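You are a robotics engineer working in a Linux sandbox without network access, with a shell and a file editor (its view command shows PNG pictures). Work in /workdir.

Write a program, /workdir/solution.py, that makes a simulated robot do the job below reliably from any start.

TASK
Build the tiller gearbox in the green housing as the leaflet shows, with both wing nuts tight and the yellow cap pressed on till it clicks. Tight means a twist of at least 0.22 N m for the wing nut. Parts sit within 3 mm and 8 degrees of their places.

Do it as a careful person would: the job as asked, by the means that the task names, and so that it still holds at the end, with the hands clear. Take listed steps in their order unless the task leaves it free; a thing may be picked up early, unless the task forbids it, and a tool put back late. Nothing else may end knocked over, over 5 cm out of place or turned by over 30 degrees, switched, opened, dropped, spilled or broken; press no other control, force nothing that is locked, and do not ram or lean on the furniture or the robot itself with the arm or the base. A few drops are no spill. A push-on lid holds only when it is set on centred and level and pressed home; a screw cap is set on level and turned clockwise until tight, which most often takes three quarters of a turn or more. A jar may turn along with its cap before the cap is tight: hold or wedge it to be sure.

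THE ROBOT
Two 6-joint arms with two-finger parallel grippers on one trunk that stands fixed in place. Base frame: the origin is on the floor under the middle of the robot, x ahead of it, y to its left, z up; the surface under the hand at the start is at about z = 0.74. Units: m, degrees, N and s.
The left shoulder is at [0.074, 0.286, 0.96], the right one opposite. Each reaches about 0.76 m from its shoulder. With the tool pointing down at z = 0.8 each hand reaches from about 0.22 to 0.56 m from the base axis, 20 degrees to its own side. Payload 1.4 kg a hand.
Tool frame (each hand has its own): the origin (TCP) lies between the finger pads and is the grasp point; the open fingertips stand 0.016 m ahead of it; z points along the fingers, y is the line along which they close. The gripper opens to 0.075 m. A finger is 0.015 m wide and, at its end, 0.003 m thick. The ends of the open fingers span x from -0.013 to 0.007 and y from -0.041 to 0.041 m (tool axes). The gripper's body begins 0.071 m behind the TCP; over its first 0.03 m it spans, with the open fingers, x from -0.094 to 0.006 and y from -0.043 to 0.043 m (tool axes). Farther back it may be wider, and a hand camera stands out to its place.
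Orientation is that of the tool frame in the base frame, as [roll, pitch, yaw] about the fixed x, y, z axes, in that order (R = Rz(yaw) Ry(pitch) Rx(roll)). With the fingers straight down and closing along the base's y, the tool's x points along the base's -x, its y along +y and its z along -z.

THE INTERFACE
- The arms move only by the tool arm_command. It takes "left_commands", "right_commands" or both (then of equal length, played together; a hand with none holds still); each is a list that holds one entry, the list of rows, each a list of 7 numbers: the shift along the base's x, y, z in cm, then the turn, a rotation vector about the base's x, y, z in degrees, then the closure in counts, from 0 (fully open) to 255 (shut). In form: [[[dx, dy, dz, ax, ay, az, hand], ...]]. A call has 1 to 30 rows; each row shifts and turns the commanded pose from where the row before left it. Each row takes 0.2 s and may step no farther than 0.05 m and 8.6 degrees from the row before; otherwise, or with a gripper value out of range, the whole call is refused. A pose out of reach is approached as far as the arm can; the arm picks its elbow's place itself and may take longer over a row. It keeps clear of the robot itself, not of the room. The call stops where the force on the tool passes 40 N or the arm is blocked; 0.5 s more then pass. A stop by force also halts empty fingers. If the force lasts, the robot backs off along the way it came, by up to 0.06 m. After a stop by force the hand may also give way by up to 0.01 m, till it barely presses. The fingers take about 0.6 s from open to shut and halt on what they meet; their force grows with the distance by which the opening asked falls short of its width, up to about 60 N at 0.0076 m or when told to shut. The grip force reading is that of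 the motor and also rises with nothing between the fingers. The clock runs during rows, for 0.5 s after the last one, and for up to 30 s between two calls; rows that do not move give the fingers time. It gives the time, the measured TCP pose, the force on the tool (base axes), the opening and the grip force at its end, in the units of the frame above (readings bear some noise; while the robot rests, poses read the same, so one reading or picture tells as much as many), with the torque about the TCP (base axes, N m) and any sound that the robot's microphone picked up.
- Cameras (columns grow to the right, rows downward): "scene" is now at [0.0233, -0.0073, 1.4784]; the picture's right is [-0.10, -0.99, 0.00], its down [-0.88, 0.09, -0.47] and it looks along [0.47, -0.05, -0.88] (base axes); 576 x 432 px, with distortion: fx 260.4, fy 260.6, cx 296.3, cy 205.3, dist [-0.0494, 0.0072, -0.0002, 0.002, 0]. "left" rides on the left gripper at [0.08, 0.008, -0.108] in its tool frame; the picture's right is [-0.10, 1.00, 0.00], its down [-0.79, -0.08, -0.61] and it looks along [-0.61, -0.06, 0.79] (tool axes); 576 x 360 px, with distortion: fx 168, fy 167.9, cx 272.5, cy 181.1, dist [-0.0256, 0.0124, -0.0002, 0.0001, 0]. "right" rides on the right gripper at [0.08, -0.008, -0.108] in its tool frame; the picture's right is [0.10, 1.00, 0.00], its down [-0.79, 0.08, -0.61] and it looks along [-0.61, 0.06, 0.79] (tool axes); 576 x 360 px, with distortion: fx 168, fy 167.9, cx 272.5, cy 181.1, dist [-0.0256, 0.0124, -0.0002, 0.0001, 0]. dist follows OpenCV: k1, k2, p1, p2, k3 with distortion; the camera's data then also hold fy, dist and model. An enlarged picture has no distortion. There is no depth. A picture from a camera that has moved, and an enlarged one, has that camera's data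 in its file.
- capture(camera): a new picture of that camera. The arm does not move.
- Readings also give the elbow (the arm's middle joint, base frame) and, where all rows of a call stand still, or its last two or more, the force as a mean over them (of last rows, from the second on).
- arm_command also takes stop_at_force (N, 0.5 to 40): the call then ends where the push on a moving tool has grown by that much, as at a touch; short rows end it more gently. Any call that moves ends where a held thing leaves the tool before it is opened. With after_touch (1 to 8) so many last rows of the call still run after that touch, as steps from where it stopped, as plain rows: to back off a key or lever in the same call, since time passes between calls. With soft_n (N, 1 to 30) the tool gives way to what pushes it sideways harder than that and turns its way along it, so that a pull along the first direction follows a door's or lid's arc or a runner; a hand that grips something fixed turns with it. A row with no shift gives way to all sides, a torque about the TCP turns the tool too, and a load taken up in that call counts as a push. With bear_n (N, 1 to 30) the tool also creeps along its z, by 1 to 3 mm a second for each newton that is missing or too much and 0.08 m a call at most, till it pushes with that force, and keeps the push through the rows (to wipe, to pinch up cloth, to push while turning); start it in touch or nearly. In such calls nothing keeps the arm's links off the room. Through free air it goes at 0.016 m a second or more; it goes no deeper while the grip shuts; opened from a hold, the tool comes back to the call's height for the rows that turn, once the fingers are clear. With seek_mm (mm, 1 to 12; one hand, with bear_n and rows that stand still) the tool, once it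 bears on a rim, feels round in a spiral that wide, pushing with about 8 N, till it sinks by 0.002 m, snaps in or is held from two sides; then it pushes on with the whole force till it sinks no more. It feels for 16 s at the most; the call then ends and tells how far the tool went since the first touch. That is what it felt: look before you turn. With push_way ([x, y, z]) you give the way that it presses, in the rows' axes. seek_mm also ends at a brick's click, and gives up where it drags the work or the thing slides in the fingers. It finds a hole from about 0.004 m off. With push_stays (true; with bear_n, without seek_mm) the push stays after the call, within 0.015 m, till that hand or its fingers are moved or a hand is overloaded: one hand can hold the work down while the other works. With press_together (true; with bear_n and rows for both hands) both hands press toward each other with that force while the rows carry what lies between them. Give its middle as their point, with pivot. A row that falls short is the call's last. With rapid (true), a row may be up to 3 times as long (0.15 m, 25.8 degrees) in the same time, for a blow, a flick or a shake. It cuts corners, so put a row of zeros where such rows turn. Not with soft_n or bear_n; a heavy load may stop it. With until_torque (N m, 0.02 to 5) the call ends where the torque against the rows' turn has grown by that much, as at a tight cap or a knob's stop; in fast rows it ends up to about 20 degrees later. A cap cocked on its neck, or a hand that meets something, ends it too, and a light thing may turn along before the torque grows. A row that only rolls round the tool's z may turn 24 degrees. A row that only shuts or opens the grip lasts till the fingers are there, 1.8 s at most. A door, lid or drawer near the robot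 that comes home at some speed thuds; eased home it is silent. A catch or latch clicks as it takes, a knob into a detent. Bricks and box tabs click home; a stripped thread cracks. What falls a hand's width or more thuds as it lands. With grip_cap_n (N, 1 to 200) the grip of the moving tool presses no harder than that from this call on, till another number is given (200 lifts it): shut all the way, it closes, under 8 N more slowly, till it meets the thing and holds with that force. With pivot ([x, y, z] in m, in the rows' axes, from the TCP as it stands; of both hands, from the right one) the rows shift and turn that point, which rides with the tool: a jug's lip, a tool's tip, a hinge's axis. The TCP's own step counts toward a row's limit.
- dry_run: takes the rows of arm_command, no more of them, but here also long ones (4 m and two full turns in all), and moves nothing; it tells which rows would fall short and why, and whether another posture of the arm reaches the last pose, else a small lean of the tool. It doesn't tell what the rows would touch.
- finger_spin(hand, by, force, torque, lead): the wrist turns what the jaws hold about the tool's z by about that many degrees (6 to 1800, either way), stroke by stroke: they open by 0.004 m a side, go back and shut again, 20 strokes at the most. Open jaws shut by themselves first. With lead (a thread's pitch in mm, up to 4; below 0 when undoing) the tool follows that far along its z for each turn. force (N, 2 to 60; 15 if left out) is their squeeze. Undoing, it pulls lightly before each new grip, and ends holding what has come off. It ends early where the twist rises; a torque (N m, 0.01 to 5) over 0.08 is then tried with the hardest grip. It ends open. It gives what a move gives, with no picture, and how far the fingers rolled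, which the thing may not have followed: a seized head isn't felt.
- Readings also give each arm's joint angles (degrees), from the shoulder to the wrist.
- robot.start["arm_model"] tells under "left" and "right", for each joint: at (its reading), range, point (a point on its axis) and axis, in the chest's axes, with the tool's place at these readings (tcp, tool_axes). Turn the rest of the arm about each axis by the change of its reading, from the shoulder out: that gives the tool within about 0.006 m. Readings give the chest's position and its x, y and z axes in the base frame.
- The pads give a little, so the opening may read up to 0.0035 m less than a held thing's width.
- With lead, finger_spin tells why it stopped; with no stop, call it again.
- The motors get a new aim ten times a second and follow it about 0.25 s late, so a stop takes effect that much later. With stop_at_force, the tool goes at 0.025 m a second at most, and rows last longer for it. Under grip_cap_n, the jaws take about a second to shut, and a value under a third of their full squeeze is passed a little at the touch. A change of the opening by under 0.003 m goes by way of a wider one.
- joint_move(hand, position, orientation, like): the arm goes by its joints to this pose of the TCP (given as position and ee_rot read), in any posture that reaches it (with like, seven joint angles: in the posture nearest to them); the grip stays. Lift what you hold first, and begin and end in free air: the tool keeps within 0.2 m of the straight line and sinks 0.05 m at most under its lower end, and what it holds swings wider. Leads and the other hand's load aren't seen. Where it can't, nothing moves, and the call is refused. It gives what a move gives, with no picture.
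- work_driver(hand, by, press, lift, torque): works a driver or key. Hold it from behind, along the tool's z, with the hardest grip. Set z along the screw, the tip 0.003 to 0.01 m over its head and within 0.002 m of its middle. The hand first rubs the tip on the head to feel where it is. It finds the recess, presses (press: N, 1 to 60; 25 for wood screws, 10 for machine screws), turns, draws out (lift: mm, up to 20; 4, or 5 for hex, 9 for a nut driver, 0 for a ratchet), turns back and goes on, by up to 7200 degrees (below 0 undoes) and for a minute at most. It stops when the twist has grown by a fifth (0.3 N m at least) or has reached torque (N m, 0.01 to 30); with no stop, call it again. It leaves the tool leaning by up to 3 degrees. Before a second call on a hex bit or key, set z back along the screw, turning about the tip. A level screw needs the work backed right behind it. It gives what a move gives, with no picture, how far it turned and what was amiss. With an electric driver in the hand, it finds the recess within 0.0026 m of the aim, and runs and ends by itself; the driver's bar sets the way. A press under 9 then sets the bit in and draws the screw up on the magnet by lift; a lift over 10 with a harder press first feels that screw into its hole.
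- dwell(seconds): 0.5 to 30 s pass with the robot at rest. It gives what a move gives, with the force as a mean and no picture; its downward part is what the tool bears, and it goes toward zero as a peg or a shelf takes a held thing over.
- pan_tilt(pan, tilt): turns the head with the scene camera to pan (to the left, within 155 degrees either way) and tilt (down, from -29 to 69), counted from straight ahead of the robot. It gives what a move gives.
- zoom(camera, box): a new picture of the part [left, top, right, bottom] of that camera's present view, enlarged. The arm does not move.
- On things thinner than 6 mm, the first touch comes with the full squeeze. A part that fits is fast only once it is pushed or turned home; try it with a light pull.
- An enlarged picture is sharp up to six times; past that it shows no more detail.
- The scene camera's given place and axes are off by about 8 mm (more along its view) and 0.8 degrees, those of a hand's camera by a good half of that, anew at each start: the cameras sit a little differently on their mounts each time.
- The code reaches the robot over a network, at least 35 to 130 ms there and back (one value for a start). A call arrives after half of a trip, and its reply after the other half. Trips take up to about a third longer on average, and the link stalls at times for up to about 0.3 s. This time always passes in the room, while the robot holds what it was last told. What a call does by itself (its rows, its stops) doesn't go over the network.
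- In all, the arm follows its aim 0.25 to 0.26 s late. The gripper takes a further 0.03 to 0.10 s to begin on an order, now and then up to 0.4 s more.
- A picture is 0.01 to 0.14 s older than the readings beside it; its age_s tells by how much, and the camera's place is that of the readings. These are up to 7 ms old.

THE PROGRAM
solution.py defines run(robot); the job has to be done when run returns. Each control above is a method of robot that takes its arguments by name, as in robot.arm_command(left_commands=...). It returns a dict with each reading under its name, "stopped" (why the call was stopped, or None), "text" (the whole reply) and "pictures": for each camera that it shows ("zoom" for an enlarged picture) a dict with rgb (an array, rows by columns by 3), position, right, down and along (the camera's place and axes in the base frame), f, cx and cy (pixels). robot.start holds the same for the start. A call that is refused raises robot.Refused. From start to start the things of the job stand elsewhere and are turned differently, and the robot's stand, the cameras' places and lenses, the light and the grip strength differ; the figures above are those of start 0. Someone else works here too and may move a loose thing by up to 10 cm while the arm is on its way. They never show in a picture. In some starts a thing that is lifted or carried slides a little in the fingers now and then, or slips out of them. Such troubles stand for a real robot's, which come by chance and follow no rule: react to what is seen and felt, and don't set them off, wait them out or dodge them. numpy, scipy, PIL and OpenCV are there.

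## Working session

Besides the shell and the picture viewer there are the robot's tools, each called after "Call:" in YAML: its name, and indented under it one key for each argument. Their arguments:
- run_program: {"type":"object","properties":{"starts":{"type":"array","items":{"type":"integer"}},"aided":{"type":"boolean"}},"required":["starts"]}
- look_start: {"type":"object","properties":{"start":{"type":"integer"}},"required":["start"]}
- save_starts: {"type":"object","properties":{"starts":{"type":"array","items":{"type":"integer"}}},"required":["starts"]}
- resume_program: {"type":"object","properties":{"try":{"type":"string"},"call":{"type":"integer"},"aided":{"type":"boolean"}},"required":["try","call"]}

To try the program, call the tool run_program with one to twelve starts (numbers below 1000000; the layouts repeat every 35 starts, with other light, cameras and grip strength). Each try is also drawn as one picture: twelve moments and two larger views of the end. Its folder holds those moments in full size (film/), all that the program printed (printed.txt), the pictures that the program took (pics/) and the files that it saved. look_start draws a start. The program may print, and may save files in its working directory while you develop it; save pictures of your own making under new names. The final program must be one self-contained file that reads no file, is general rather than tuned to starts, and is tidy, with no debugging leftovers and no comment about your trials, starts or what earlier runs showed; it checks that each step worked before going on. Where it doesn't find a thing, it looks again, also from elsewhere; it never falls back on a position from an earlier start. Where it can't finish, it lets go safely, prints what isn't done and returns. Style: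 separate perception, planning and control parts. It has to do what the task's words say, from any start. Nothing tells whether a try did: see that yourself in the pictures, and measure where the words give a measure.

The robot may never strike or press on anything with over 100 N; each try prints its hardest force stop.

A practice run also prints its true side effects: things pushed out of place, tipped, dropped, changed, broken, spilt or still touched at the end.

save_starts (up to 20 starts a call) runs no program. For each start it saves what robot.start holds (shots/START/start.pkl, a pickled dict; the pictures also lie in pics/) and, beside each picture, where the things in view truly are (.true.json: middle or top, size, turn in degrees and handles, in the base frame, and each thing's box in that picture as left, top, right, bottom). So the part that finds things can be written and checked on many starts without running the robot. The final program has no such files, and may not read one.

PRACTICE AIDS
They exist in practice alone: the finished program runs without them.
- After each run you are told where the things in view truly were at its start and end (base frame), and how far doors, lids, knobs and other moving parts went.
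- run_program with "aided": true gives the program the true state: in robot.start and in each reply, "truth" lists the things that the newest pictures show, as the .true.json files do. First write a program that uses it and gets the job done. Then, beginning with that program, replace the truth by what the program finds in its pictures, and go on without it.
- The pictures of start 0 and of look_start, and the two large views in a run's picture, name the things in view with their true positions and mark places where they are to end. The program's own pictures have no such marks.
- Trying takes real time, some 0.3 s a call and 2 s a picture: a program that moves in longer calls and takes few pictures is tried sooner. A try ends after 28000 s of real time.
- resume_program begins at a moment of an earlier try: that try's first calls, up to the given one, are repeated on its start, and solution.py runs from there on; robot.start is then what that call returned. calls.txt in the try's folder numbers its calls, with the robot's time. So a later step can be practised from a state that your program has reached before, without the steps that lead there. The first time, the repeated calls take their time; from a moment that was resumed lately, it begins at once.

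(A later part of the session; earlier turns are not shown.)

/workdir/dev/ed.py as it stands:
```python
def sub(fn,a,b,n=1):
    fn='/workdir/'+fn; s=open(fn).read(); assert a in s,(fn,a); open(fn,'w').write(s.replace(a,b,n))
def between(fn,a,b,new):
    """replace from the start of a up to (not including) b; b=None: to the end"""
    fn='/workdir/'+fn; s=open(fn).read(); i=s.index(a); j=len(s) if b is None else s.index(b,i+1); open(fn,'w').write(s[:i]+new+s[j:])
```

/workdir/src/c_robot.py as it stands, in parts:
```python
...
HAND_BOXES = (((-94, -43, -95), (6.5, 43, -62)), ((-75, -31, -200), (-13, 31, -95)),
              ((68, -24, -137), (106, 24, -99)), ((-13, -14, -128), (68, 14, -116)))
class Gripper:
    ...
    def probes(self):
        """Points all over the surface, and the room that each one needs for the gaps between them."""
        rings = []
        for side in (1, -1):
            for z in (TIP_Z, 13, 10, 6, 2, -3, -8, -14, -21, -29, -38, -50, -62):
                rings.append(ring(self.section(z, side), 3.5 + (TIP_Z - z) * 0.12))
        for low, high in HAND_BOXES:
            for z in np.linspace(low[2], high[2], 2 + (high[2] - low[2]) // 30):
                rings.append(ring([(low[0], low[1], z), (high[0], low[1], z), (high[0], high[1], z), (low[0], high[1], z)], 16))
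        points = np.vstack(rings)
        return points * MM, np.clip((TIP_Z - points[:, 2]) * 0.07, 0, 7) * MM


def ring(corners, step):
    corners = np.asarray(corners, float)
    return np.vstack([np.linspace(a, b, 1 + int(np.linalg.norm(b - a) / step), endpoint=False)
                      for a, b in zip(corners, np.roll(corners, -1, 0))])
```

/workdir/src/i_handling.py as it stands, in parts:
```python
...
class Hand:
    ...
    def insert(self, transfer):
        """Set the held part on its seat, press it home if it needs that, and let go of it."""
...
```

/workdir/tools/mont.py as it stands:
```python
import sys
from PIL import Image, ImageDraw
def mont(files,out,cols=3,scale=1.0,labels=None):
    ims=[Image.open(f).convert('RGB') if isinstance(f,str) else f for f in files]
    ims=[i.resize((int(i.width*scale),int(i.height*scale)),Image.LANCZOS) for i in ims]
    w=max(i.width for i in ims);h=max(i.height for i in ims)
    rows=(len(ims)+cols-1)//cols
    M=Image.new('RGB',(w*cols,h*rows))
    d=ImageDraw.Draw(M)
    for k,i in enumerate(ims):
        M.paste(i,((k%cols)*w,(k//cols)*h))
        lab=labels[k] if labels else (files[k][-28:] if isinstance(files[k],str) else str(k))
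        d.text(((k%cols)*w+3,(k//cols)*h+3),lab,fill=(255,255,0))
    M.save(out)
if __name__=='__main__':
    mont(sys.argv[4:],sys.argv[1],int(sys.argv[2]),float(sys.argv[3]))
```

View /workdir/view/a.png

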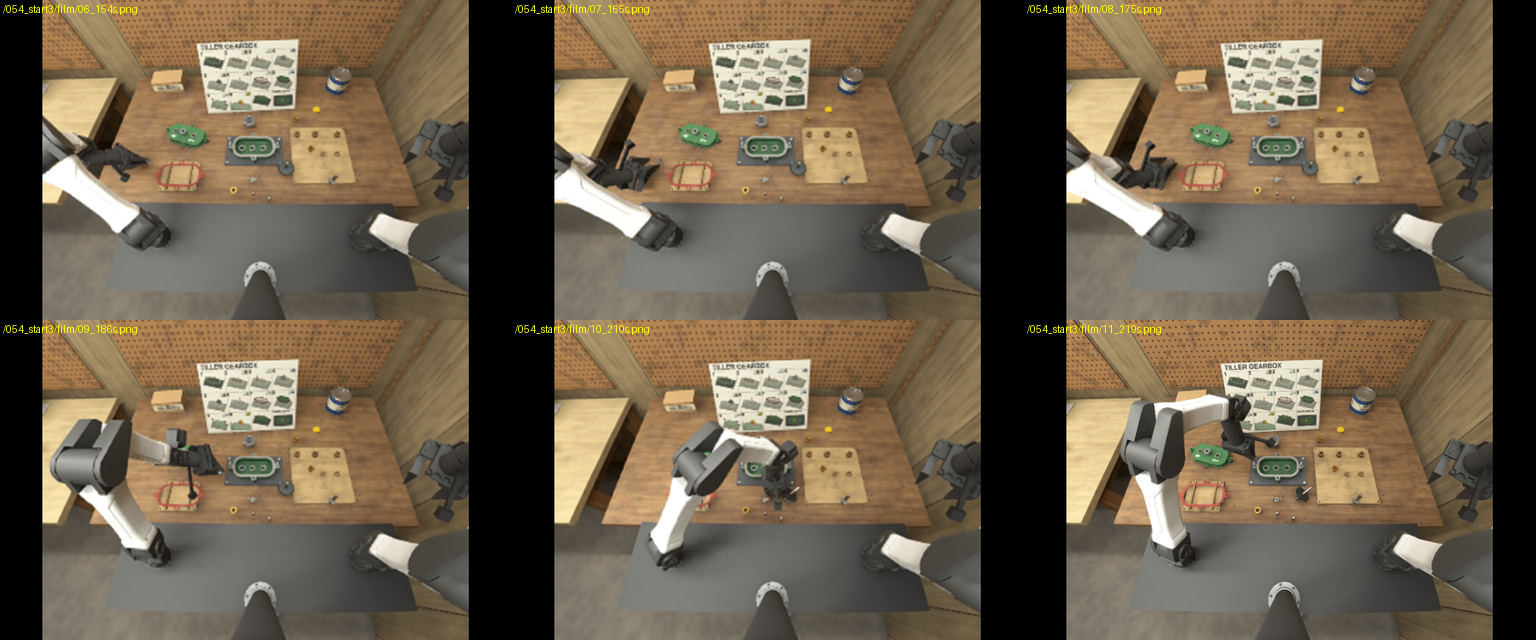

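```bash
cd /workdir; rm -f view/*; python3 tools/mont.py view/a.png 3 0.7 runs/054_start3/my/00{70,72,74,80,82,83}_left.png; python3 - <<'E'
import cv2
a=cv2.imread('/workdir/runs/054_start3/film/10_210s.png'); print(a.shape)
h,w=a.shape[:2]; c=cv2.resize(a[int(h*.3):int(h*.7),int(w*.35):int(w*.75)],None,fx=3,fy=3,interpolation=cv2.INTER_CUBIC); cv2.imwrite('/workdir/view/b.png',c)
E
```

```text
(400, 640, 3)
```

View /workdir/view/a.png

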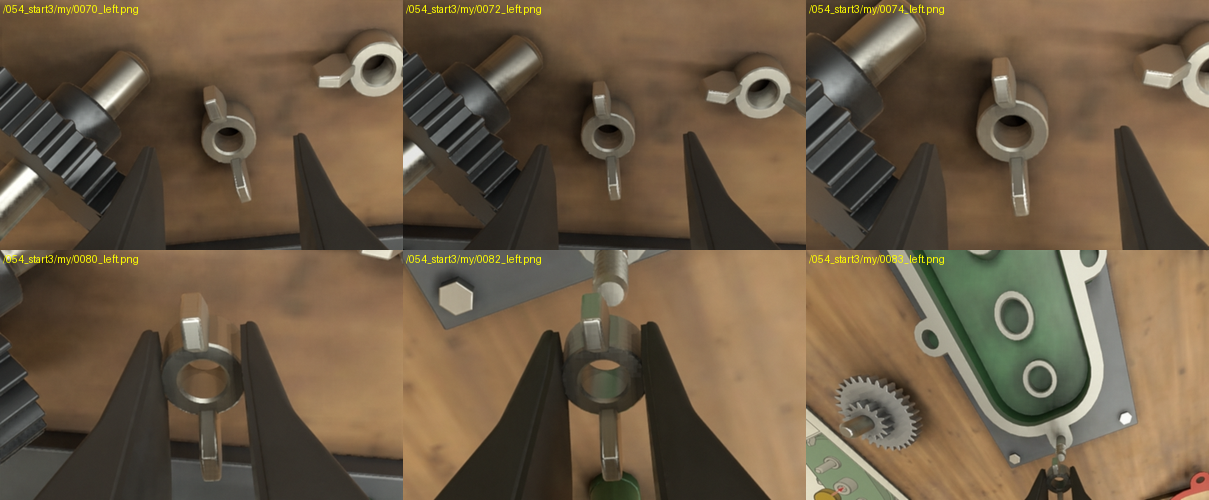

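View /workdir/view/b.png

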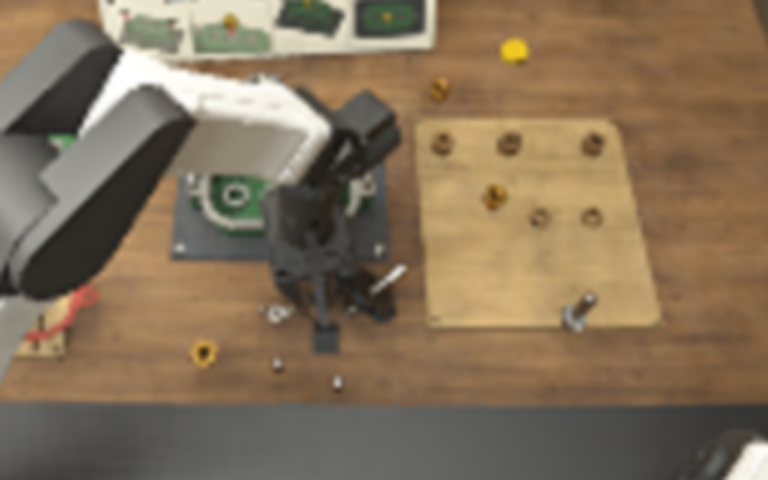

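```bash
cd /workdir; python3 - <<'E'
import sys; sys.path.insert(0,'dev')
from ed import *
sub('src/c_robot.py','''        for low, high in HAND_BOXES:
            for z in np.linspace(low[2], high[2], 2 + (high[2] - low[2]) // 30):
                rings.append(ring([(low[0], low[1], z), (high[0], low[1], z), (high[0], high[1], z), (low[0], high[1], z)], 16))''','''        for (low, high), step in zip(HAND_BOXES, (10, 16, 16, 16)):
            for z in np.linspace(low[2], high[2], 2 + (high[2] - low[2]) // (3 * step - 18)):
                rings.append(ring([(low[0], low[1], z), (high[0], low[1], z), (high[0], high[1], z), (low[0], high[1], z)], step))''')
sub('src/c_robot.py','''        for (low, high), step in zip(HAND_BOXES, (10, 16, 16, 16)):
            for z in np.linspace(low[2], high[2], 2 + (high[2] - low[2]) // (3 * step - 18)):''','''        for (low, high), (levels, step) in zip(HAND_BOXES, ((4, 10), (5, 16), (3, 16), (2, 16))):
            for z in np.linspace(low[2], high[2], levels):''')
E
echo '{"troubles": 9, "minutes": 25}' > dev/opt.json
cat src/e_scene.py
```

```text
# ======================================================================================
# Perception: what lies where
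# ======================================================================================

class Thing:
    """Something on the bench. Parts have a kind, and the eye from which they were found; `seat` is set once they are built in."""

    def __init__(self, shape, T, kind=None, score=1.0, eye=None):
        self.shape, self.T, self.kind, self.score, self.eye = shape, T, kind, score, eye
        self.seat = None

    @property
    def middle(self):
        return apply(self.T, self.shape.middle)

    @property
    def tilt(self):
        return angle_between(self.T[:3, 2], UP)

    @property
    def weight(self):
        """How much of a picture a part explains."""
        return (self.score / self.kind.sure - 0.6) * np.sqrt(self.shape.reach)

    def overlaps(self, other):
        near = self.kind is not GASKET and np.linalg.norm(other.middle - self.middle) < 0.009
        return near or clearance(apply(other.T, other.kind.skin), [self], floor=0) < -2.5 * MM

    def box(self, margin=0.0):
        """The lowest and the highest corner of an upright box round the thing."""
        half = np.abs(self.T[:3, :3]) @ np.r_[self.shape.extent, (self.shape.top - self.shape.bottom) / 2] + margin
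        return self.middle - half, self.middle + half


def clearance(points, things, room=0.0, enough=0.012, floor=TABLE_Z):
    """How far each set of points stays from the table and from things, less the room each point needs."""
    least, reach = np.minimum(points[..., 2] - floor - room, enough), enough + np.max(room)
    x, y, z = flat = np.ascontiguousarray(np.moveaxis(points, -1, 0))
    span = flat.reshape(3, -1).min(1, initial=9), flat.reshape(3, -1).max(1, initial=-9)
    for thing in things:
        low, high = thing.box(reach)
        if (low < span[1]).all() and (high > span[0]).all():
            near = np.nonzero((z < high[2]) & (x > low[0]) & (x < high[0]) & (y > low[1]) & (y < high[1]))
            distance = thing.shape.distance(apply(inv(thing.T), points[near]), reach)
            least[near] = np.minimum(least[near], distance - np.broadcast_to(room, least.shape)[near])
    return least.min(-1)


def seeds(view, things):
    """Pixels at which something shows that is none of the known things, each with its strength."""
    scale = view.scale_at(view.on_level(view.size / 2, TABLE_Z)) * MM
    small = view.reduced(round(scale / 1.6, 1))
    scale *= small.f / view.f
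    free = np.ones(small.rgb.shape[:2], np.uint8)
    for thing in things:
        for u, v in small.edges_of(thing.shape, thing.T, thing.T)[1]:
            cv2.circle(free, (round(u), round(v)), round(2.5 * scale), 0, -1)
        for s in thing.shape.solids:
            if not s.half.any() or thing.shape in (COVER.shape, LEAFLET):
                rims = np.vstack([s.rim(s.r + 2 * MM, z, 5 * MM)[0] for z in (s.z0, s.z1)])
                cv2.fillConvexPoly(free, cv2.convexHull(small.project(apply(thing.T, rims)).astype(np.int32)), 0)
    for shape, T in view.blockers:
        if isinstance(shape, Gripper):
            for points in shape.corners:
                cv2.fillConvexPoly(free, cv2.convexHull(small.project(apply(T, points)).astype(np.int32)), 0)
    free = cv2.erode(free, np.ones((3, 3)))
    xx, xy, yy = (cv2.GaussianBlur((a * b).sum(2) * free, (0, 0), 4 * scale)
                  for a, b in ((small.gx, small.gx), (small.gx, small.gy), (small.gy, small.gy)))
    corner = np.sqrt(np.maximum(xx + yy - np.hypot(xx - yy, 2 * xy), 0) / 2)
    peaks = np.argwhere((corner == ndimage.maximum_filter(corner, round(22 * scale))) & (corner > 3.3))
    return [(corner[v, u], (np.array([u, v]) + 0.5) * view.f / small.f - 0.5) for v, u in peaks]


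def attitudes(kind, tilt):
    """The orientations to try for a part whose axis leans by tilt."""
    level = tilt in (0, 180)
    step = np.degrees((4.5 if kind.plain is kind.shape else 8) * MM / kind.shape.reach)
    headings = [0] if level else np.arange(0, 180 if kind is DOWEL and tilt == 90 else 360, step)
    spins = [0] if kind.period < 90 else np.arange(0, kind.period, step) if level else (70, 110) if tilt == 90 else [90]
    return [turn(UP, a) @ turn([0, 1, 0], tilt) @ turn(UP, spin) for a in headings for spin in spins]


def fit_part(views, kind, T, sigma, spans):
    """Refine a part's pose. Gears and lying nuts are tried at several turns, a dowel also beside its misleading gleam."""
    starts = [T]
    if kind is DOWEL:
        middle = apply(T, kind.shape.middle)
        side = unit(np.cross(T[:3, 2], middle - views[0].eye))
        starts += [shifted(turned_about(T, middle, turn(UP, a)), d * MM * side) for a in (-8, 8) for d in (-2.5, 0, 2.5)]
    elif kind.plain is not kind.shape:
        starts += [T @ spun(k * kind.period / 3) for k in (1, 2)]
    elif kind is NUT and abs(T[2, 2]) < 0.5:
        starts += [T @ spun(spin) for spin in (-20, -10, 10, 20)]
    return max((refine(views, kind.shape, start, sigma, spans) for start in starts), key=lambda fit: fit.score)


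def find_gear(view, kind, guesses, within, sigma, normal):
    """Search a picture for a gear: without its teeth in a coarse copy and in that copy's grey patches, then in full detail."""
    small, rough = view.reduced(round(view.scale_at(guesses[0][:3, 3]) * MM / (0.8 if kind is PINION else 0.55), 1)), []
    for copy in [small] if view.wood is None else [small, small.silhouette("steel")]:
        found = [g for T in guesses for g in shift_guesses(copy, kind.plain, T, within, 1 + 2 // len(guesses), normal)]
        fits = [refine([copy], kind.plain, T, sigma, (4, 2)) for _, T in sorted(found, key=lambda g: -g[0])[:12]]
        rough += [fit for fit in sorted(fits, key=lambda fit: -fit.score)[:3] if fit.score > 0.17 and fit.count > 30]
    return max((fit_part([view], kind, fit.T, sigma, (6, 3, 2)) for fit in rough), key=lambda fit: fit.score, default=Fit(guesses[0]))


def find_part(view, kind, guesses, within, sigma, keep=3, normal=UP):
    """Search a picture for a part round guessed poses: first in a coarse copy, then in full detail."""
    if kind.plain is not kind.shape:
        return find_gear(view, kind, guesses, within, sigma, normal)
    small = view.reduced(round(view.scale_at(guesses[0][:3, 3]) * MM / 1.9, 1))
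    fit = locate(small, kind.shape, guesses, within, sigma, keep, normal)
    if fit.score < 0.25 or small is view and kind is not DOWEL:
        return fit
    return fit_part([view], kind, fit.T, sigma, (int(np.clip(1.5 * view.f / small.f, 4, 8)), 3, 2))


def follow_part(view, kind, T, within, sigma):
    """Find a part that is at or near a known pose, and try it nearer and farther along the line of sight."""
    view = view.reduced(round(view.scale_at(T[:3, 3]) * MM / 4.2, 1))
    fit = fit_part([view], kind, T, sigma, spans=(8, 5, 3, 2))
    if fit.score < 0.58:
        fit = max(fit, find_part(view, kind, [T], within, sigma), key=lambda f: f.score)
    sight = unit(apply(fit.T, kind.shape.middle) - view.eye)
    others = [refine([view], kind.shape, shifted(fit.T, sight * d * MM), sigma, (2, 2), fit.T) for d in (-2.5, 2.5)]
    return max([fit] + others, key=lambda f: f.score)


def find_large(view, kind, point, within):
    """Search a picture for the cover or the gasket round a point: level at first, and slanted if that fits badly."""
    sigma = freedom((10, 10, 2), (4, 4, 5))
    fit = locate(view, kind.shape, [pose(point, R) for R in attitudes(kind, 0)], within, sigma, keep=4, normal=UP)
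    fit = max(fit, refine([view], kind.shape, fit.T @ spun(180), sigma), key=lambda f: f.score)
    for _ in range(2):
        if 0.12 < fit.score < 0.62:
            slants = [turn(turn(UP, way)[0], tilt) for way in range(0, 360, 45) for tilt in (7, 14, 24)]
            guesses = [pose(fit.T[:3, 3], R @ turn(UP, heading(fit.T[:3, 0]) + spin))
                       for R in slants for half in range(0, kind.period, 180) for spin in half + np.array([-5, 0, 5])]
            fit = max(fit, locate(view, kind.shape, guesses, 0.025, freedom(10, 8), keep=6, normal=UP), key=lambda f: f.score)
    return fit


def depth_blur(view, kind, T):
    """The line of sight to a part, scaled to how far off its distance may be, which a picture tells only by its size."""
    return (apply(T, kind.shape.middle) - view.eye) * 0.2 * MM / kind.shape.extent.max()


def small_wheel(view, T):
    """The double gear's pose, turned so that it tells how the teeth of its small wheel stand."""
    fits = [refine([view], DOUBLE_TOP, T @ spun(spin), freedom((0.5, 0.5, 0.5), (1, 1, 6)), (4, 3, 2))
            for spin in np.arange(6) * 60 / 14]
    LOG("small wheel", [round(f.score, 2) for f in fits], fits[0].count)
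    return max(fits, key=lambda f: f.score).T


class Bench:
    """All that is known to be on the bench."""

    FLAT = freedom((10, 10, 0.2), (0.1, 0.1, 3))

    def __init__(self, housing):
        self.housing = Thing(HOUSING, housing)
        self.fixed, self.parts, self.failures = [self.housing], [], []
        self.walls = [Thing(shape, housing @ pose(at)) for shape, at in
                      ((SIDE_WALL, (0.76, 0, 0)), (BACK_WALL, (0, 0.54, 0)), (STOCK, (0, 0.415, 0)))]

    @property
    def things(self):
        return self.fixed + self.parts

    @property
    def loose(self):
        return [part for part in self.parts if not part.seat]

    def loose_of(self, kind):
        return [part for part in self.loose if part.kind is kind]

    def assembly(self):
        """The housing with all that is built into it, in the housing's frame."""
        built = [(part.kind, inv(self.housing.T) @ part.T) for part in self.parts if part.seat]
        return Group([(HOUSING, np.eye(4))] + [(kind.shape, T) for kind, T in built if kind in LARGE_KINDS],
                     [(kind.shape, T) for kind, T in built if kind not in LARGE_KINDS])

    def missing(self, kind):
        return kind.count - sum(part.kind is kind for part in self.parts)

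    def forget(self, part):
        """Drop a part that was not where it was thought to be; what is seen there again is trusted less."""
        if part in self.parts:
            self.parts.remove(part)
            self.failures.append(part)

    def filled(self, seat):
        return any(part.seat is seat for part in self.parts)

    def furnish(self, view, but=()):
        """Tell a view what may hide things in it."""
        view.blockers = [b for b in view.blockers if isinstance(b[0], Gripper)]
        view.blockers += [(thing.shape, thing.T) for thing in self.things if thing not in but]
        return view

    def on_bench(self, point):
        x, y = apply(inv(self.housing.T), point)[:2]
        return -0.56 < x < 0.62 and -0.265 < y < 0.325 and point[0] > (0.14 if abs(point[1]) < 0.44 else 0.21)

    def on_housing(self, part):
        return bool((np.abs(apply(inv(self.housing.T), part.middle)[:2]) < (STUD_X * MM + 0.012, 0.07)).all())

    def hiding_places(self, finds, spots, thorough):
        """Where to look from close by: at doubtful finds, behind the housing, at some spots, and then all over."""
        behind = list(apply(self.housing.T, [(x, 0.07, 0.01) for x in (-0.07, 0.07)]))
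        rows = [(x, y, 0) for y in ((-0.18, 0, 0.2) if thorough else (-0.18,)) for x in np.arange(-0.28, 0.6, 0.2)]
        places = []
        for point in finds[:6] + behind + spots[:4] + list(apply(self.housing.T, rows)):
            if all(np.linalg.norm(point - other) > 0.07 for other in places):
                places.append(point)
        return places

    def rested(self, kind, T, view):
        """The pose slid along the line of sight until the part rests on something; None if it cannot be there."""
        points = apply(T, kind.skin)
        inward = (points.mean(0) - points) * [1, 1, 0]
        points += inward * np.minimum(2 * MM / np.linalg.norm(inward, axis=1, keepdims=True).clip(1e-6), 0.3)
        sight = view.eye - points.mean(0)
        for height in np.arange(0, 80, 1.5) * MM:
            shift = sight / sight[2] * (TABLE_Z + height - points[:, 2].min())
            if clearance(points + shift, self.things) > -1.2 * MM and view.sees(points + shift + 3 * MM * unit(sight)).mean() > 0.25:
                on_leaflet = clearance(points + shift, [t for t in self.fixed if t.shape is LEAFLET], floor=0) < 4 * MM
                return None if on_leaflet else shifted(T, shift)
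        return None

    def steady(self, kind, T):
        """Whether a part's middle lies over the points on which it rests."""
        points = apply(T, kind.skin)
        resting = points[clearance(points[:, None], self.things) < 0.8 * MM + 0.08 * kind.shape.reach] - apply(T, kind.shape.middle)
        sides = np.array([turn(UP, angle)[0] for angle in range(0, 360, 30)])
        return (resting @ sides.T).max(0, initial=-1).min() > -0.12 * kind.shape.reach

    def try_seed(self, view, kind, pixel, tilt):
        """The part of one kind that best explains a spot in a picture, or None."""
        (u, v), n = pixel.astype(int), int(0.016 * view.scale_at(view.on_level(pixel, TABLE_Z)))
        if view.paint(kind.shape.colour)[max(v - n, 0):v + n, max(u - n, 0):u + n].mean() < (0.12 if kind in MESHES else 0.008):
            return None
        guesses = []
        for R in attitudes(kind, tilt):
            height = -((kind.skin - kind.shape.middle) @ R[2]).min()
            guesses.append(pose(view.on_level(pixel, TABLE_Z + 4 * MM + height) - R @ kind.shape.middle, R))
        lean = 1.5 if tilt in (0, 90, 180) else 10
        sigma = freedom((8, 8, 3), (lean, lean, 10))
        fit = find_part(view, kind, guesses, kind.shape.reach + 3 * MM, sigma, keep=3 if len(guesses) == 1 else 5)
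        T = self.rested(kind, fit.T, view) if fit.score > 0.25 else None
        if T is None:
            return None
        fit = refine([view], kind.shape, T, sigma / 3, (3, 2))
        shown = fit.count / len(kind.shape.edges(apply(inv(fit.T), view.eye))[0])
        part = Thing(kind.shape, T, kind, fit.score, view.eye)
        failures = sum(np.linalg.norm(other.middle - part.middle) < 0.015 and abs(other.tilt - part.tilt) < 12 for other in self.failures)
        part.score *= min(1.0, 0.45 + shown) * (0.95 if tilt else 1) * (1 if self.steady(kind, T) else 0.7) * 0.8 ** failures
        return part

    def open_seeds(self, views):
        """The unexplained spots on the bench, strongest first, each in the picture that shows it best."""
        found = []
        for view in views:
            for strength, pixel in seeds(self.furnish(view), self.things):
                point = view.on_level(pixel, TABLE_Z + 0.02)
                offsets = [np.abs(v.project(point) / v.size - 0.5).max() for v in views]
                if self.on_bench(point) and np.abs(pixel / view.size - 0.5).max() < max(min(offsets) + 0.01, 0.3):
                    found.append((strength, view, pixel))
        return [seed[1:] for seed in sorted(found, key=lambda seed: -seed[0])]

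    def mistaken(self, part):
        """Whether a find is a known part seen once more, or a dowel that is a stud, a bolt, or another part's bore or shaft."""
        def aside(points, through):
            return np.linalg.norm(np.cross(np.vstack(points) - part.eye, unit(through - part.eye)), axis=1).min()

        twins = [other.middle for other in self.parts if other.kind is part.kind and not other.overlaps(part)]
        if twins and aside(twins, part.middle) < 0.75 * part.shape.reach:
            return True
        decoys = [apply(self.housing.T, DECOYS)]
        decoys += [apply(other.T, np.linspace(0, other.shape.top, 15)[:, None] * UP) for other in self.parts if other.kind in SMALL_KINDS]
        return part.kind is DOWEL and min(aside(decoys, apply(part.T, z * UP)) for z in (0.012, 0.024)) < 6.5 * MM

    def add(self, part, share):
        """Take a missing part for real if it scores that share of a sure find and outweighs what it overlaps."""
        if part not in self.parts and part.score > share * part.kind.sure and self.missing(part.kind) > 0 and not self.mistaken(part):
            rivals = [other for other in self.parts if other.overlaps(part)]
            if all(not other.seat and other.weight < 0.8 * part.weight for other in rivals):
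                self.parts = [other for other in self.parts if other not in rivals] + [part]
        return part in self.parts

    def detect(self, views):
        """Add the small parts that the pictures clearly show, upright ones first; returns those that they may show."""
        doubtful, views = [], [self.furnish(view).for_parts([thing for thing in self.things if thing not in self.loose]) for view in views]
        for upright in (True, False):
            for view, pixel in self.open_seeds(views):
                spot = view.on_level(pixel, TABLE_Z + 0.012)
                if any(clearance(spot[None], [part], floor=0) < 4 * MM for part in self.loose if part.kind in SMALL_KINDS):
                    continue
                found = [self.try_seed(self.furnish(view), kind, pixel, tilt) for kind in SMALL_KINDS
                         if self.missing(kind) > 0 for tilt in ((0,) if upright else kind.tilts + kind.slants)]
                found = sorted(filter(None, found), key=lambda part: -part.weight)
                if found and not self.add(found[0], 1):
                    doubtful += [part for part in found if part.score > 0.65 * part.kind.sure]
        return sorted((part for part in doubtful if not self.mistaken(part)), key=lambda part: -part.weight)

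    def confirm(self, view, doubtful):
        """Score doubtful finds anew by a picture from another side, and add those that it bears out."""
        view = self.furnish(view).for_parts([thing for thing in self.things if thing not in self.loose])
        for part in doubtful:
            if self.missing(part.kind) > 0 and part not in self.parts and view.sees(part.middle[None] + 0.01 * UP)[0]:
                fit = follow_part(view, part.kind, part.T, 0.012, freedom(5, 3))
                LOG("confirm", part.kind.name, part.middle, "t%.0f %.2f %.2f" % (part.tilt, part.score, fit.score))
                part.score = 0.6 * (part.score + min(fit.score, 1.3 * part.score))
        for part in sorted(doubtful, key=lambda part: -part.weight):
            self.add(part, 1)

    def detect_large(self, views, kind):
        """Add the cover or the gasket: it is looked for beside the rack first, and then all over the pictures."""
        near = apply(self.housing.T, (-0.3, -0.12 if kind is GASKET else 0.12, 0.017 if kind is GASKET else 0))
        searches = [(views[0], near, 0.13)] + [(view, view.on_level(view.size / 2, near[2]), 0.33) for view in views]
        for view, point, within in searches:
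            view = self.furnish(view).for_parts()
            fit = find_large(view, kind, point, within)
            T = self.rested(kind, fit.T, view) if fit.score > 0.45 and fit.count > 150 else None
            if T is not None:
                return self.parts.append(Thing(kind.shape, T, kind, fit.score, view.eye))


class Survey:
    """Finds out with the scene camera what is on the bench."""

    TILES = [(x, y, 0.01) for y in (-0.16, 0.02, 0.22) for x in (-0.44, -0.22, 0, 0.22, 0.44)]

    def __init__(self, head):
        self.head = head
        self.bench = bench = Bench(self.find_housing())
        housing, (left, right) = bench.housing.T, self.wide_views()
        for shape, view, at in ((BOARD, right, (0.286, -0.015, 0)), (RACK, left, (-0.3, -0.12, 0))):
            fit = locate(view, shape, [housing @ pose(at) @ spun(a) for a in (-3, 0, 3)], 0.12, bench.FLAT, normal=UP)
            bench.fixed += [Thing(shape, fit.T)] if fit.score > 0.3 else []
        leaning = pose(rotation=turn([1, 0, 0], 62)) @ pose((0, 0.148, 0))
        guesses = [housing @ pose((0, 0.24, 0), turn(UP, a)) @ leaning for a in range(-12, 13, 2)]
        view = head.look(apply(housing, (0, 0.25, 0.1)), 0.42)
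        fit = locate(view, LEAFLET, guesses, 0.25, freedom((10, 10, 1), (2, 2, 3)), normal=UP)
        LOG("housing", housing[:3, 3], "%.1f" % heading(housing[:3, 0]), "leaflet %.2f" % fit.score, apply(inv(housing), fit.T[:3, 3]), len(bench.fixed))
        bench.fixed += [Thing(LEAFLET, fit.T if fit.score > 0.5 else guesses[6]), Thing(ROBOT, pose(TABLE_Z * UP))]

    def find_housing(self):
        for y in (0, 0.2, -0.2):
            middle = np.array([0.43, y, TABLE_Z])
            guesses = [pose(middle, turn(UP, a - 90)) for a in (-8, -4, 0, 4, 8)]
            fit = locate(self.head.look(middle, 0.3), HOUSING, guesses, 0.2, freedom(10, 2), normal=UP)
            fit = refine([self.head.look(fit.T[:3, 3] + 0.02 * UP, 0.15)], HOUSING, fit.T, freedom(10, 2), (10, 6, 3, 2))
            if fit.score > 0.5:
                return self.head.level(fit.T)
        raise Trouble("the housing is not in sight")

    def wide_views(self):
        return [self.head.look(apply(self.bench.housing.T, (x, 0, 0.01)), 0.36) for x in (-0.25, 0.25)]

    def look_round(self):
        """Find anew the parts that are not on the housing; returns doubtful finds, and spots that nothing explains."""
        bench = self.bench
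        before, bench.parts = bench.loose, [part for part in bench.parts if part.seat or bench.on_housing(part)]
        wide = self.wide_views() if bench.missing(COVER) else []
        for kind in LARGE_KINDS:
            if wide and bench.missing(kind):
                bench.detect_large(wide, kind)
        tiles = [self.head.look(point, 0.16) for point in apply(bench.housing.T, self.TILES)]
        doubtful = bench.detect(tiles)
        for part in before:
            bench.add(part, 0.65)
        return doubtful, [view.on_level(pixel, TABLE_Z + 0.01) for view, pixel in bench.open_seeds(tiles)]
```

Call:
run_program:
  starts: [57]

```text
start 57: the program ran to its end; ended at 834 s after 459 calls; force stops 0; side effects: none; picture: runs/055_start57/film.png
truly, at the start (base frame, m): flanged bush middle [0.371, -0.138, 0.76], turned 84.0 degrees; flanged bush middle [0.535, -0.141, 0.76], turned 89.0 degrees; flanged bush middle [0.272, -0.141, 0.751], turned -144.0 degrees; input pinion middle [0.282, -0.031, 0.78], turned -138.0 degrees; double gear middle [0.676, -0.236, 0.772], turned -34.0 degrees; output gear middle [0.608, -0.019, 0.784], turned 31.0 degrees; dowel pin middle [0.492, -0.176, 0.761], turned 134.0 degrees; dowel pin middle [0.564, -0.185, 0.761], turned -10.0 degrees; red housing gasket middle [0.35, 0.38, 0.758], turned -90.0 degrees; gear cover middle [0.559, 0.428, 0.761], turned 178.0 degrees; wing nut middle [0.409, -0.063, 0.749], turned -112.0 degrees; wing nut middle [0.48, 0.269, 0.749], turned -30.0 degrees; yellow blanking cap middle [0.29, 0.033, 0.745], turned -50.0 degrees
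truly, at the end (base frame, m): flanged bush middle [0.471, 0.13, 0.765], turned 97.0 degrees; flanged bush middle [0.469, 0.087, 0.765], turned 45.0 degrees; flanged bush middle [0.469, 0.042, 0.765], turned -140.0 degrees; input pinion middle [0.47, 0.13, 0.797], turned -76.0 degrees; double gear middle [0.469, 0.087, 0.789], turned -48.0 degrees; output gear middle [0.469, 0.041, 0.801], turned -18.0 degrees; dowel pin middle [0.525, 0.08, 0.786], turned 96.0 degrees; dowel pin middle [0.415, 0.08, 0.786], turned 13.0 degrees; red housing gasket middle [0.47, 0.08, 0.785], turned 90.0 degrees; gear cover middle [0.47, 0.08, 0.807], turned -90.0 degrees; wing nut middle [0.47, -0.016, 0.818], turned 156.0 degrees; wing nut middle [0.47, 0.176, 0.818], turned 45.0 degrees; yellow blanking cap middle [0.47, 0.088, 0.825], turned 43.0 degrees
The gearbox is built.
```

```bash
cd /workdir; grep -E "PLAN|TROUBLE|gripped|held up|grope|check|HEARD|press" runs/055_start57/out.txt | cut -c1-130 | sed -E 's/ +/ /g'; tail -1 runs/055_start57/out.txt | cut -c1-50
```

```text
 30 33s PLAN input bush left cost 1.9 bush [ 0.362 -0.144 0.76 ] lean 20 
 42 48s gripped 25.1 of 25.6
 58 64s check 0.67 286 [ 0.1 0.6 -0.2 -0.2 0.3 -0. ]
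 58 66s PLAN middle bush right cost 2.4 bush [ 0.527 -0.147 0.76 ] lean 25 
 65 77s PLAN middle bush right cost 2.6 bush [ 0.527 -0.147 0.76 ] lean 25 
 71 83s gripped 23.7 of 25.6
 86 105s grope 3 [-0.3 -1.3 -4.2] [-4.1 -3.9 0.7]
 87 109s grope 4.5 [-0.2 -1.5 -3.9] [-3.1 -2.2 0.7]
 88 113s grope 6 [-0.1 -1.5 -4.1] [-3.7 -2.3 0.7]
 89 116s grope 7.5 [-0.6 -1. -4.1] [-3. -2.8 2.5]
 92 118s check 0.71 280 [ 0.9 -0.1 0.5 0.2 0.1 -0. ]
 92 151s PLAN output bush right cost 13.4 bush [ 0.263 -0.147 0.751] lean 45 [ 0.377 -0.385 0.756]
 97 164s gripped 15.3 of 17.7
 105 178s PLAN output bush right cost 5.1 bush [ 0.384 -0.376 0.752] lean 26 
 110 185s gripped 24.8 of 25.6
 121 199s grope 3 [ 1. -0.5 -4.8] [-0.3 -1.1 -0.6]
 125 203s check 0.30 135 [ 0.1 0.4 0.1 0.2 0.1 -0. ]
 128 205s check 0.76 285 [-0.3 1.5 0.8 0.2 -0.1 0. ]
 128 205s PLAN input pinion left cost 0.7 input pinion [ 0.273 -0.036 0.781] lean 0 
 133 211s gripped 10.9 of 11.9
 151 229s check 0.62 236 [ 0.8 -0.4 1.2 0.1 0.5 0.4]
 151 229s PLAN double gear right cost 5.8 double gear [ 0.669 -0.242 0.773] lean 40 
 159 237s gripped 11.2 of 11.9
 176 261s check 0.69 368 [ 0.1 -0.9 0.2 0.1 -0.4 0.1]
 176 261s PLAN output gear right cost 4.8 output gear [ 0.598 -0.024 0.785] lean 40 
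 184 270s gripped 11.1 of 11.9
 201 296s check 0.62 437 [-0.1 -0.6 -1.4 0.1 -0.1 0.1]
 201 297s PLAN far dowel right cost 4.2 dowel [ 0.484 -0.182 0.761] lean 34 
 209 308s gripped 8.8 of 10.0
 223 333s grope 3 [ 1.8 -1.1 -0.8] [-3.6 -3. 0. ]
 226 336s check 0.77 78 [ 0. -0.2 -0.8 -1.6 0.8 -7.9]
 226 336s PLAN near dowel right cost 2.9 dowel [ 0.556 -0.19 0.761] lean 20 
 233 344s gripped 8.7 of 10.0
 249 365s check 0.60 84 [-0.5 0.5 0.3 -0.5 1.3 -8. ]
 249 365s PLAN gasket left cost 1.0 gasket [0.34 0.374 0.758] lean 0 
 254 372s gripped 7.7 of 8.9
 275 398s check 0.74 264 [-0.3 0.1 -0.5 0.2 -0. 0. ]
 275 398s PLAN cover left cost 2.7 cover [0.549 0.422 0.762] lean 20 
 279 405s gripped 26.9 of 27.6
 302 440s check 0.66 443 [-0. 0.1 -1.2 0. 0.4 0.1]
 302 440s PLAN left wing nut left cost 2.4 wing nut [0.47 0.264 0.75 ] lean 11 
 307 446s gripped 14.6 of 16.0
 358 567s HEARD None stopped in row 6 (left hand): the torque grew by the amount asked; the commanded pose is n
 363 577s HEARD None stopped in row 9 (left hand): the torque grew by the amount asked; the commanded pose is n
 365 580s PLAN right wing nut right cost 3.7 wing nut [ 0.4 -0.068 0.75 ] lean 10 
 371 587s gripped 14.4 of 16.0
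 426 715s HEARD None stopped in row 11 (right hand): the torque grew by the amount asked; the commanded pose is
 432 726s HEARD None stopped in row 4 (right hand): the torque grew by the amount asked; the commanded pose is 
 434 729s PLAN cap left cost 1.3 cap [0.28 0.027 0.746] lean 1 
 439 737s gripped 32.8 of 34.0
 451 763s grope 3 [ 0.8 -0.3 -3.4] [-2.2 0.7 -0.8]
 453 770s press 8.0 [-0.1 0.6 5.4]
 454 773s HEARD snap None
 454 773s press 16.0 [ 2.1 -0.6 6.7]
 455 777s press 24.0 [ 0.7 1.5 10.7]
 458 782s check 0.65 268 [ 0.2 -0.8 1.3 0. 0.2 -0. ]
 458  782s check 0.65 268 [ 0.2 -0.8  1.3  0.   0.
```

Call:
run_program:
  starts: [67,69]

```text
start 67: the program ran to its end; ended at 982 s after 560 calls; force stops 0; side effects: none; picture: runs/056_start67/film.png
truly, at the start (base frame, m): flanged bush middle [0.36, -0.208, 0.76], turned 152.0 degrees; flanged bush middle [0.529, -0.385, 0.751], turned -179.0 degrees; flanged bush middle [0.719, -0.257, 0.751], turned -107.0 degrees; input pinion middle [0.6, 0.056, 0.752], turned 0.0 degrees; double gear middle [0.452, -0.171, 0.781], turned -21.0 degrees; output gear middle [0.326, -0.326, 0.793], turned -21.0 degrees; dowel pin middle [0.591, -0.012, 0.752], turned 134.0 degrees; dowel pin middle [0.462, -0.261, 0.761], turned 154.0 degrees; red housing gasket middle [0.35, 0.38, 0.758], turned -90.0 degrees; gear cover middle [0.526, 0.433, 0.761], turned -92.0 degrees; wing nut middle [0.592, 0.225, 0.749], turned -136.0 degrees; wing nut middle [0.307, 0.215, 0.749], turned -130.0 degrees; yellow blanking cap middle [0.32, -0.019, 0.745], turned 5.0 degrees
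truly, at the end (base frame, m): flanged bush middle [0.471, 0.13, 0.765], turned -128.0 degrees; flanged bush middle [0.471, 0.088, 0.765], turned -147.0 degrees; flanged bush middle [0.47, 0.041, 0.765], turned -78.0 degrees; input pinion middle [0.471, 0.13, 0.797], turned -145.0 degrees; double gear middle [0.471, 0.088, 0.789], turned -92.0 degrees; output gear middle [0.47, 0.041, 0.801], turned -44.0 degrees; dowel pin middle [0.415, 0.08, 0.786], turned 155.0 degrees; dowel pin middle [0.525, 0.08, 0.786], turned 162.0 degrees; red housing gasket middle [0.47, 0.081, 0.785], turned 90.0 degrees; gear cover middle [0.47, 0.08, 0.807], turned -90.0 degrees; wing nut middle [0.47, -0.016, 0.818], turned -104.0 degrees; wing nut middle [0.47, 0.176, 0.818], turned 20.0 degrees; yellow blanking cap middle [0.47, 0.088, 0.825], turned 49.0 degrees
At the input pinion: the arm was stopped: stopped in row 7 (right hand): the held thing left the tool; the commanded pose is now the measured one.
The gearbox is built.

start 69: the program ran to its end; ended at 12 s after 14 calls; force stops 0; side effects: none; picture: runs/056_start69/film.png
truly, at the start (base frame, m): flanged bush middle [0.317, -0.336, 0.751], turned -32.0 degrees; flanged bush middle [0.542, -0.22, 0.76], turned 6.0 degrees; flanged bush middle [0.369, 0.066, 0.751], turned 154.0 degrees; input pinion middle [0.552, -0.069, 0.788], turned 107.0 degrees; double gear middle [0.754, -0.338, 0.772], turned 152.0 degrees; output gear middle [0.464, -0.16, 0.793], turned -60.0 degrees; dowel pin middle [0.342, 0.014, 0.752], turned -131.0 degrees; red housing gasket middle [0.4, 0.33, 0.758], turned -90.0 degrees; gear cover middle [0.58, 0.29, 0.761], turned -88.0 degrees; wing nut middle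 [0.439, 0.07, 0.749], turned 61.0 degrees; wing nut middle [0.385, 0.18, 0.749], turned 38.0 degrees; yellow blanking cap middle [0.438, -0.299, 0.754], turned 147.0 degrees
truly, at the end (base frame, m): flanged bush middle [0.317, -0.336, 0.751], turned -32.0 degrees; flanged bush middle [0.542, -0.22, 0.76], turned 6.0 degrees; flanged bush middle [0.369, 0.066, 0.751], turned 154.0 degrees; input pinion middle [0.552, -0.069, 0.788], turned 107.0 degrees; double gear middle [0.754, -0.338, 0.772], turned 152.0 degrees; output gear middle [0.464, -0.16, 0.793], turned -60.0 degrees; dowel pin middle [0.342, 0.014, 0.752], turned -131.0 degrees; dowel pin middle [0.659, -0.018, 0.752], turned -45.0 degrees; red housing gasket middle [0.4, 0.33, 0.758], turned -90.0 degrees; gear cover middle [0.58, 0.29, 0.761], turned -88.0 degrees; wing nut middle [0.439, 0.07, 0.749], turned 61.0 degrees; wing nut middle [0.385, 0.18, 0.749], turned 38.0 degrees; yellow blanking cap middle [0.438, -0.299, 0.754], turned 147.0 degrees
Giving up: the housing is not in sight
Not done: input bush, middle bush, output bush, input pinion, double gear, output gear, far dowel, near dowel, gasket, cover, left wing nut, right wing nut, cap
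```

```bash
cd /workdir; cat runs/056_start69/out.txt | cut -c1-200; ls runs/056_start69/my; rm -f view/*; python3 tools/mont.py view/a.png 3 0.8 $(ls runs/056_start69/my/*scene.png | tail -6)
```

```text
   3    4s calibrate 0.84 [-2.1  0.4  1.4]
   6    6s calibrate 0.90 [-4.3  0.7 -0.2]
0000_left.png
0000_right.png
0000_scene.png
0003_left.png
0006_right.png
0008_scene.png
0009_scene.png
0010_scene.png
0011_scene.png
0012_scene.png
0013_scene.png
0014_scene.png
```

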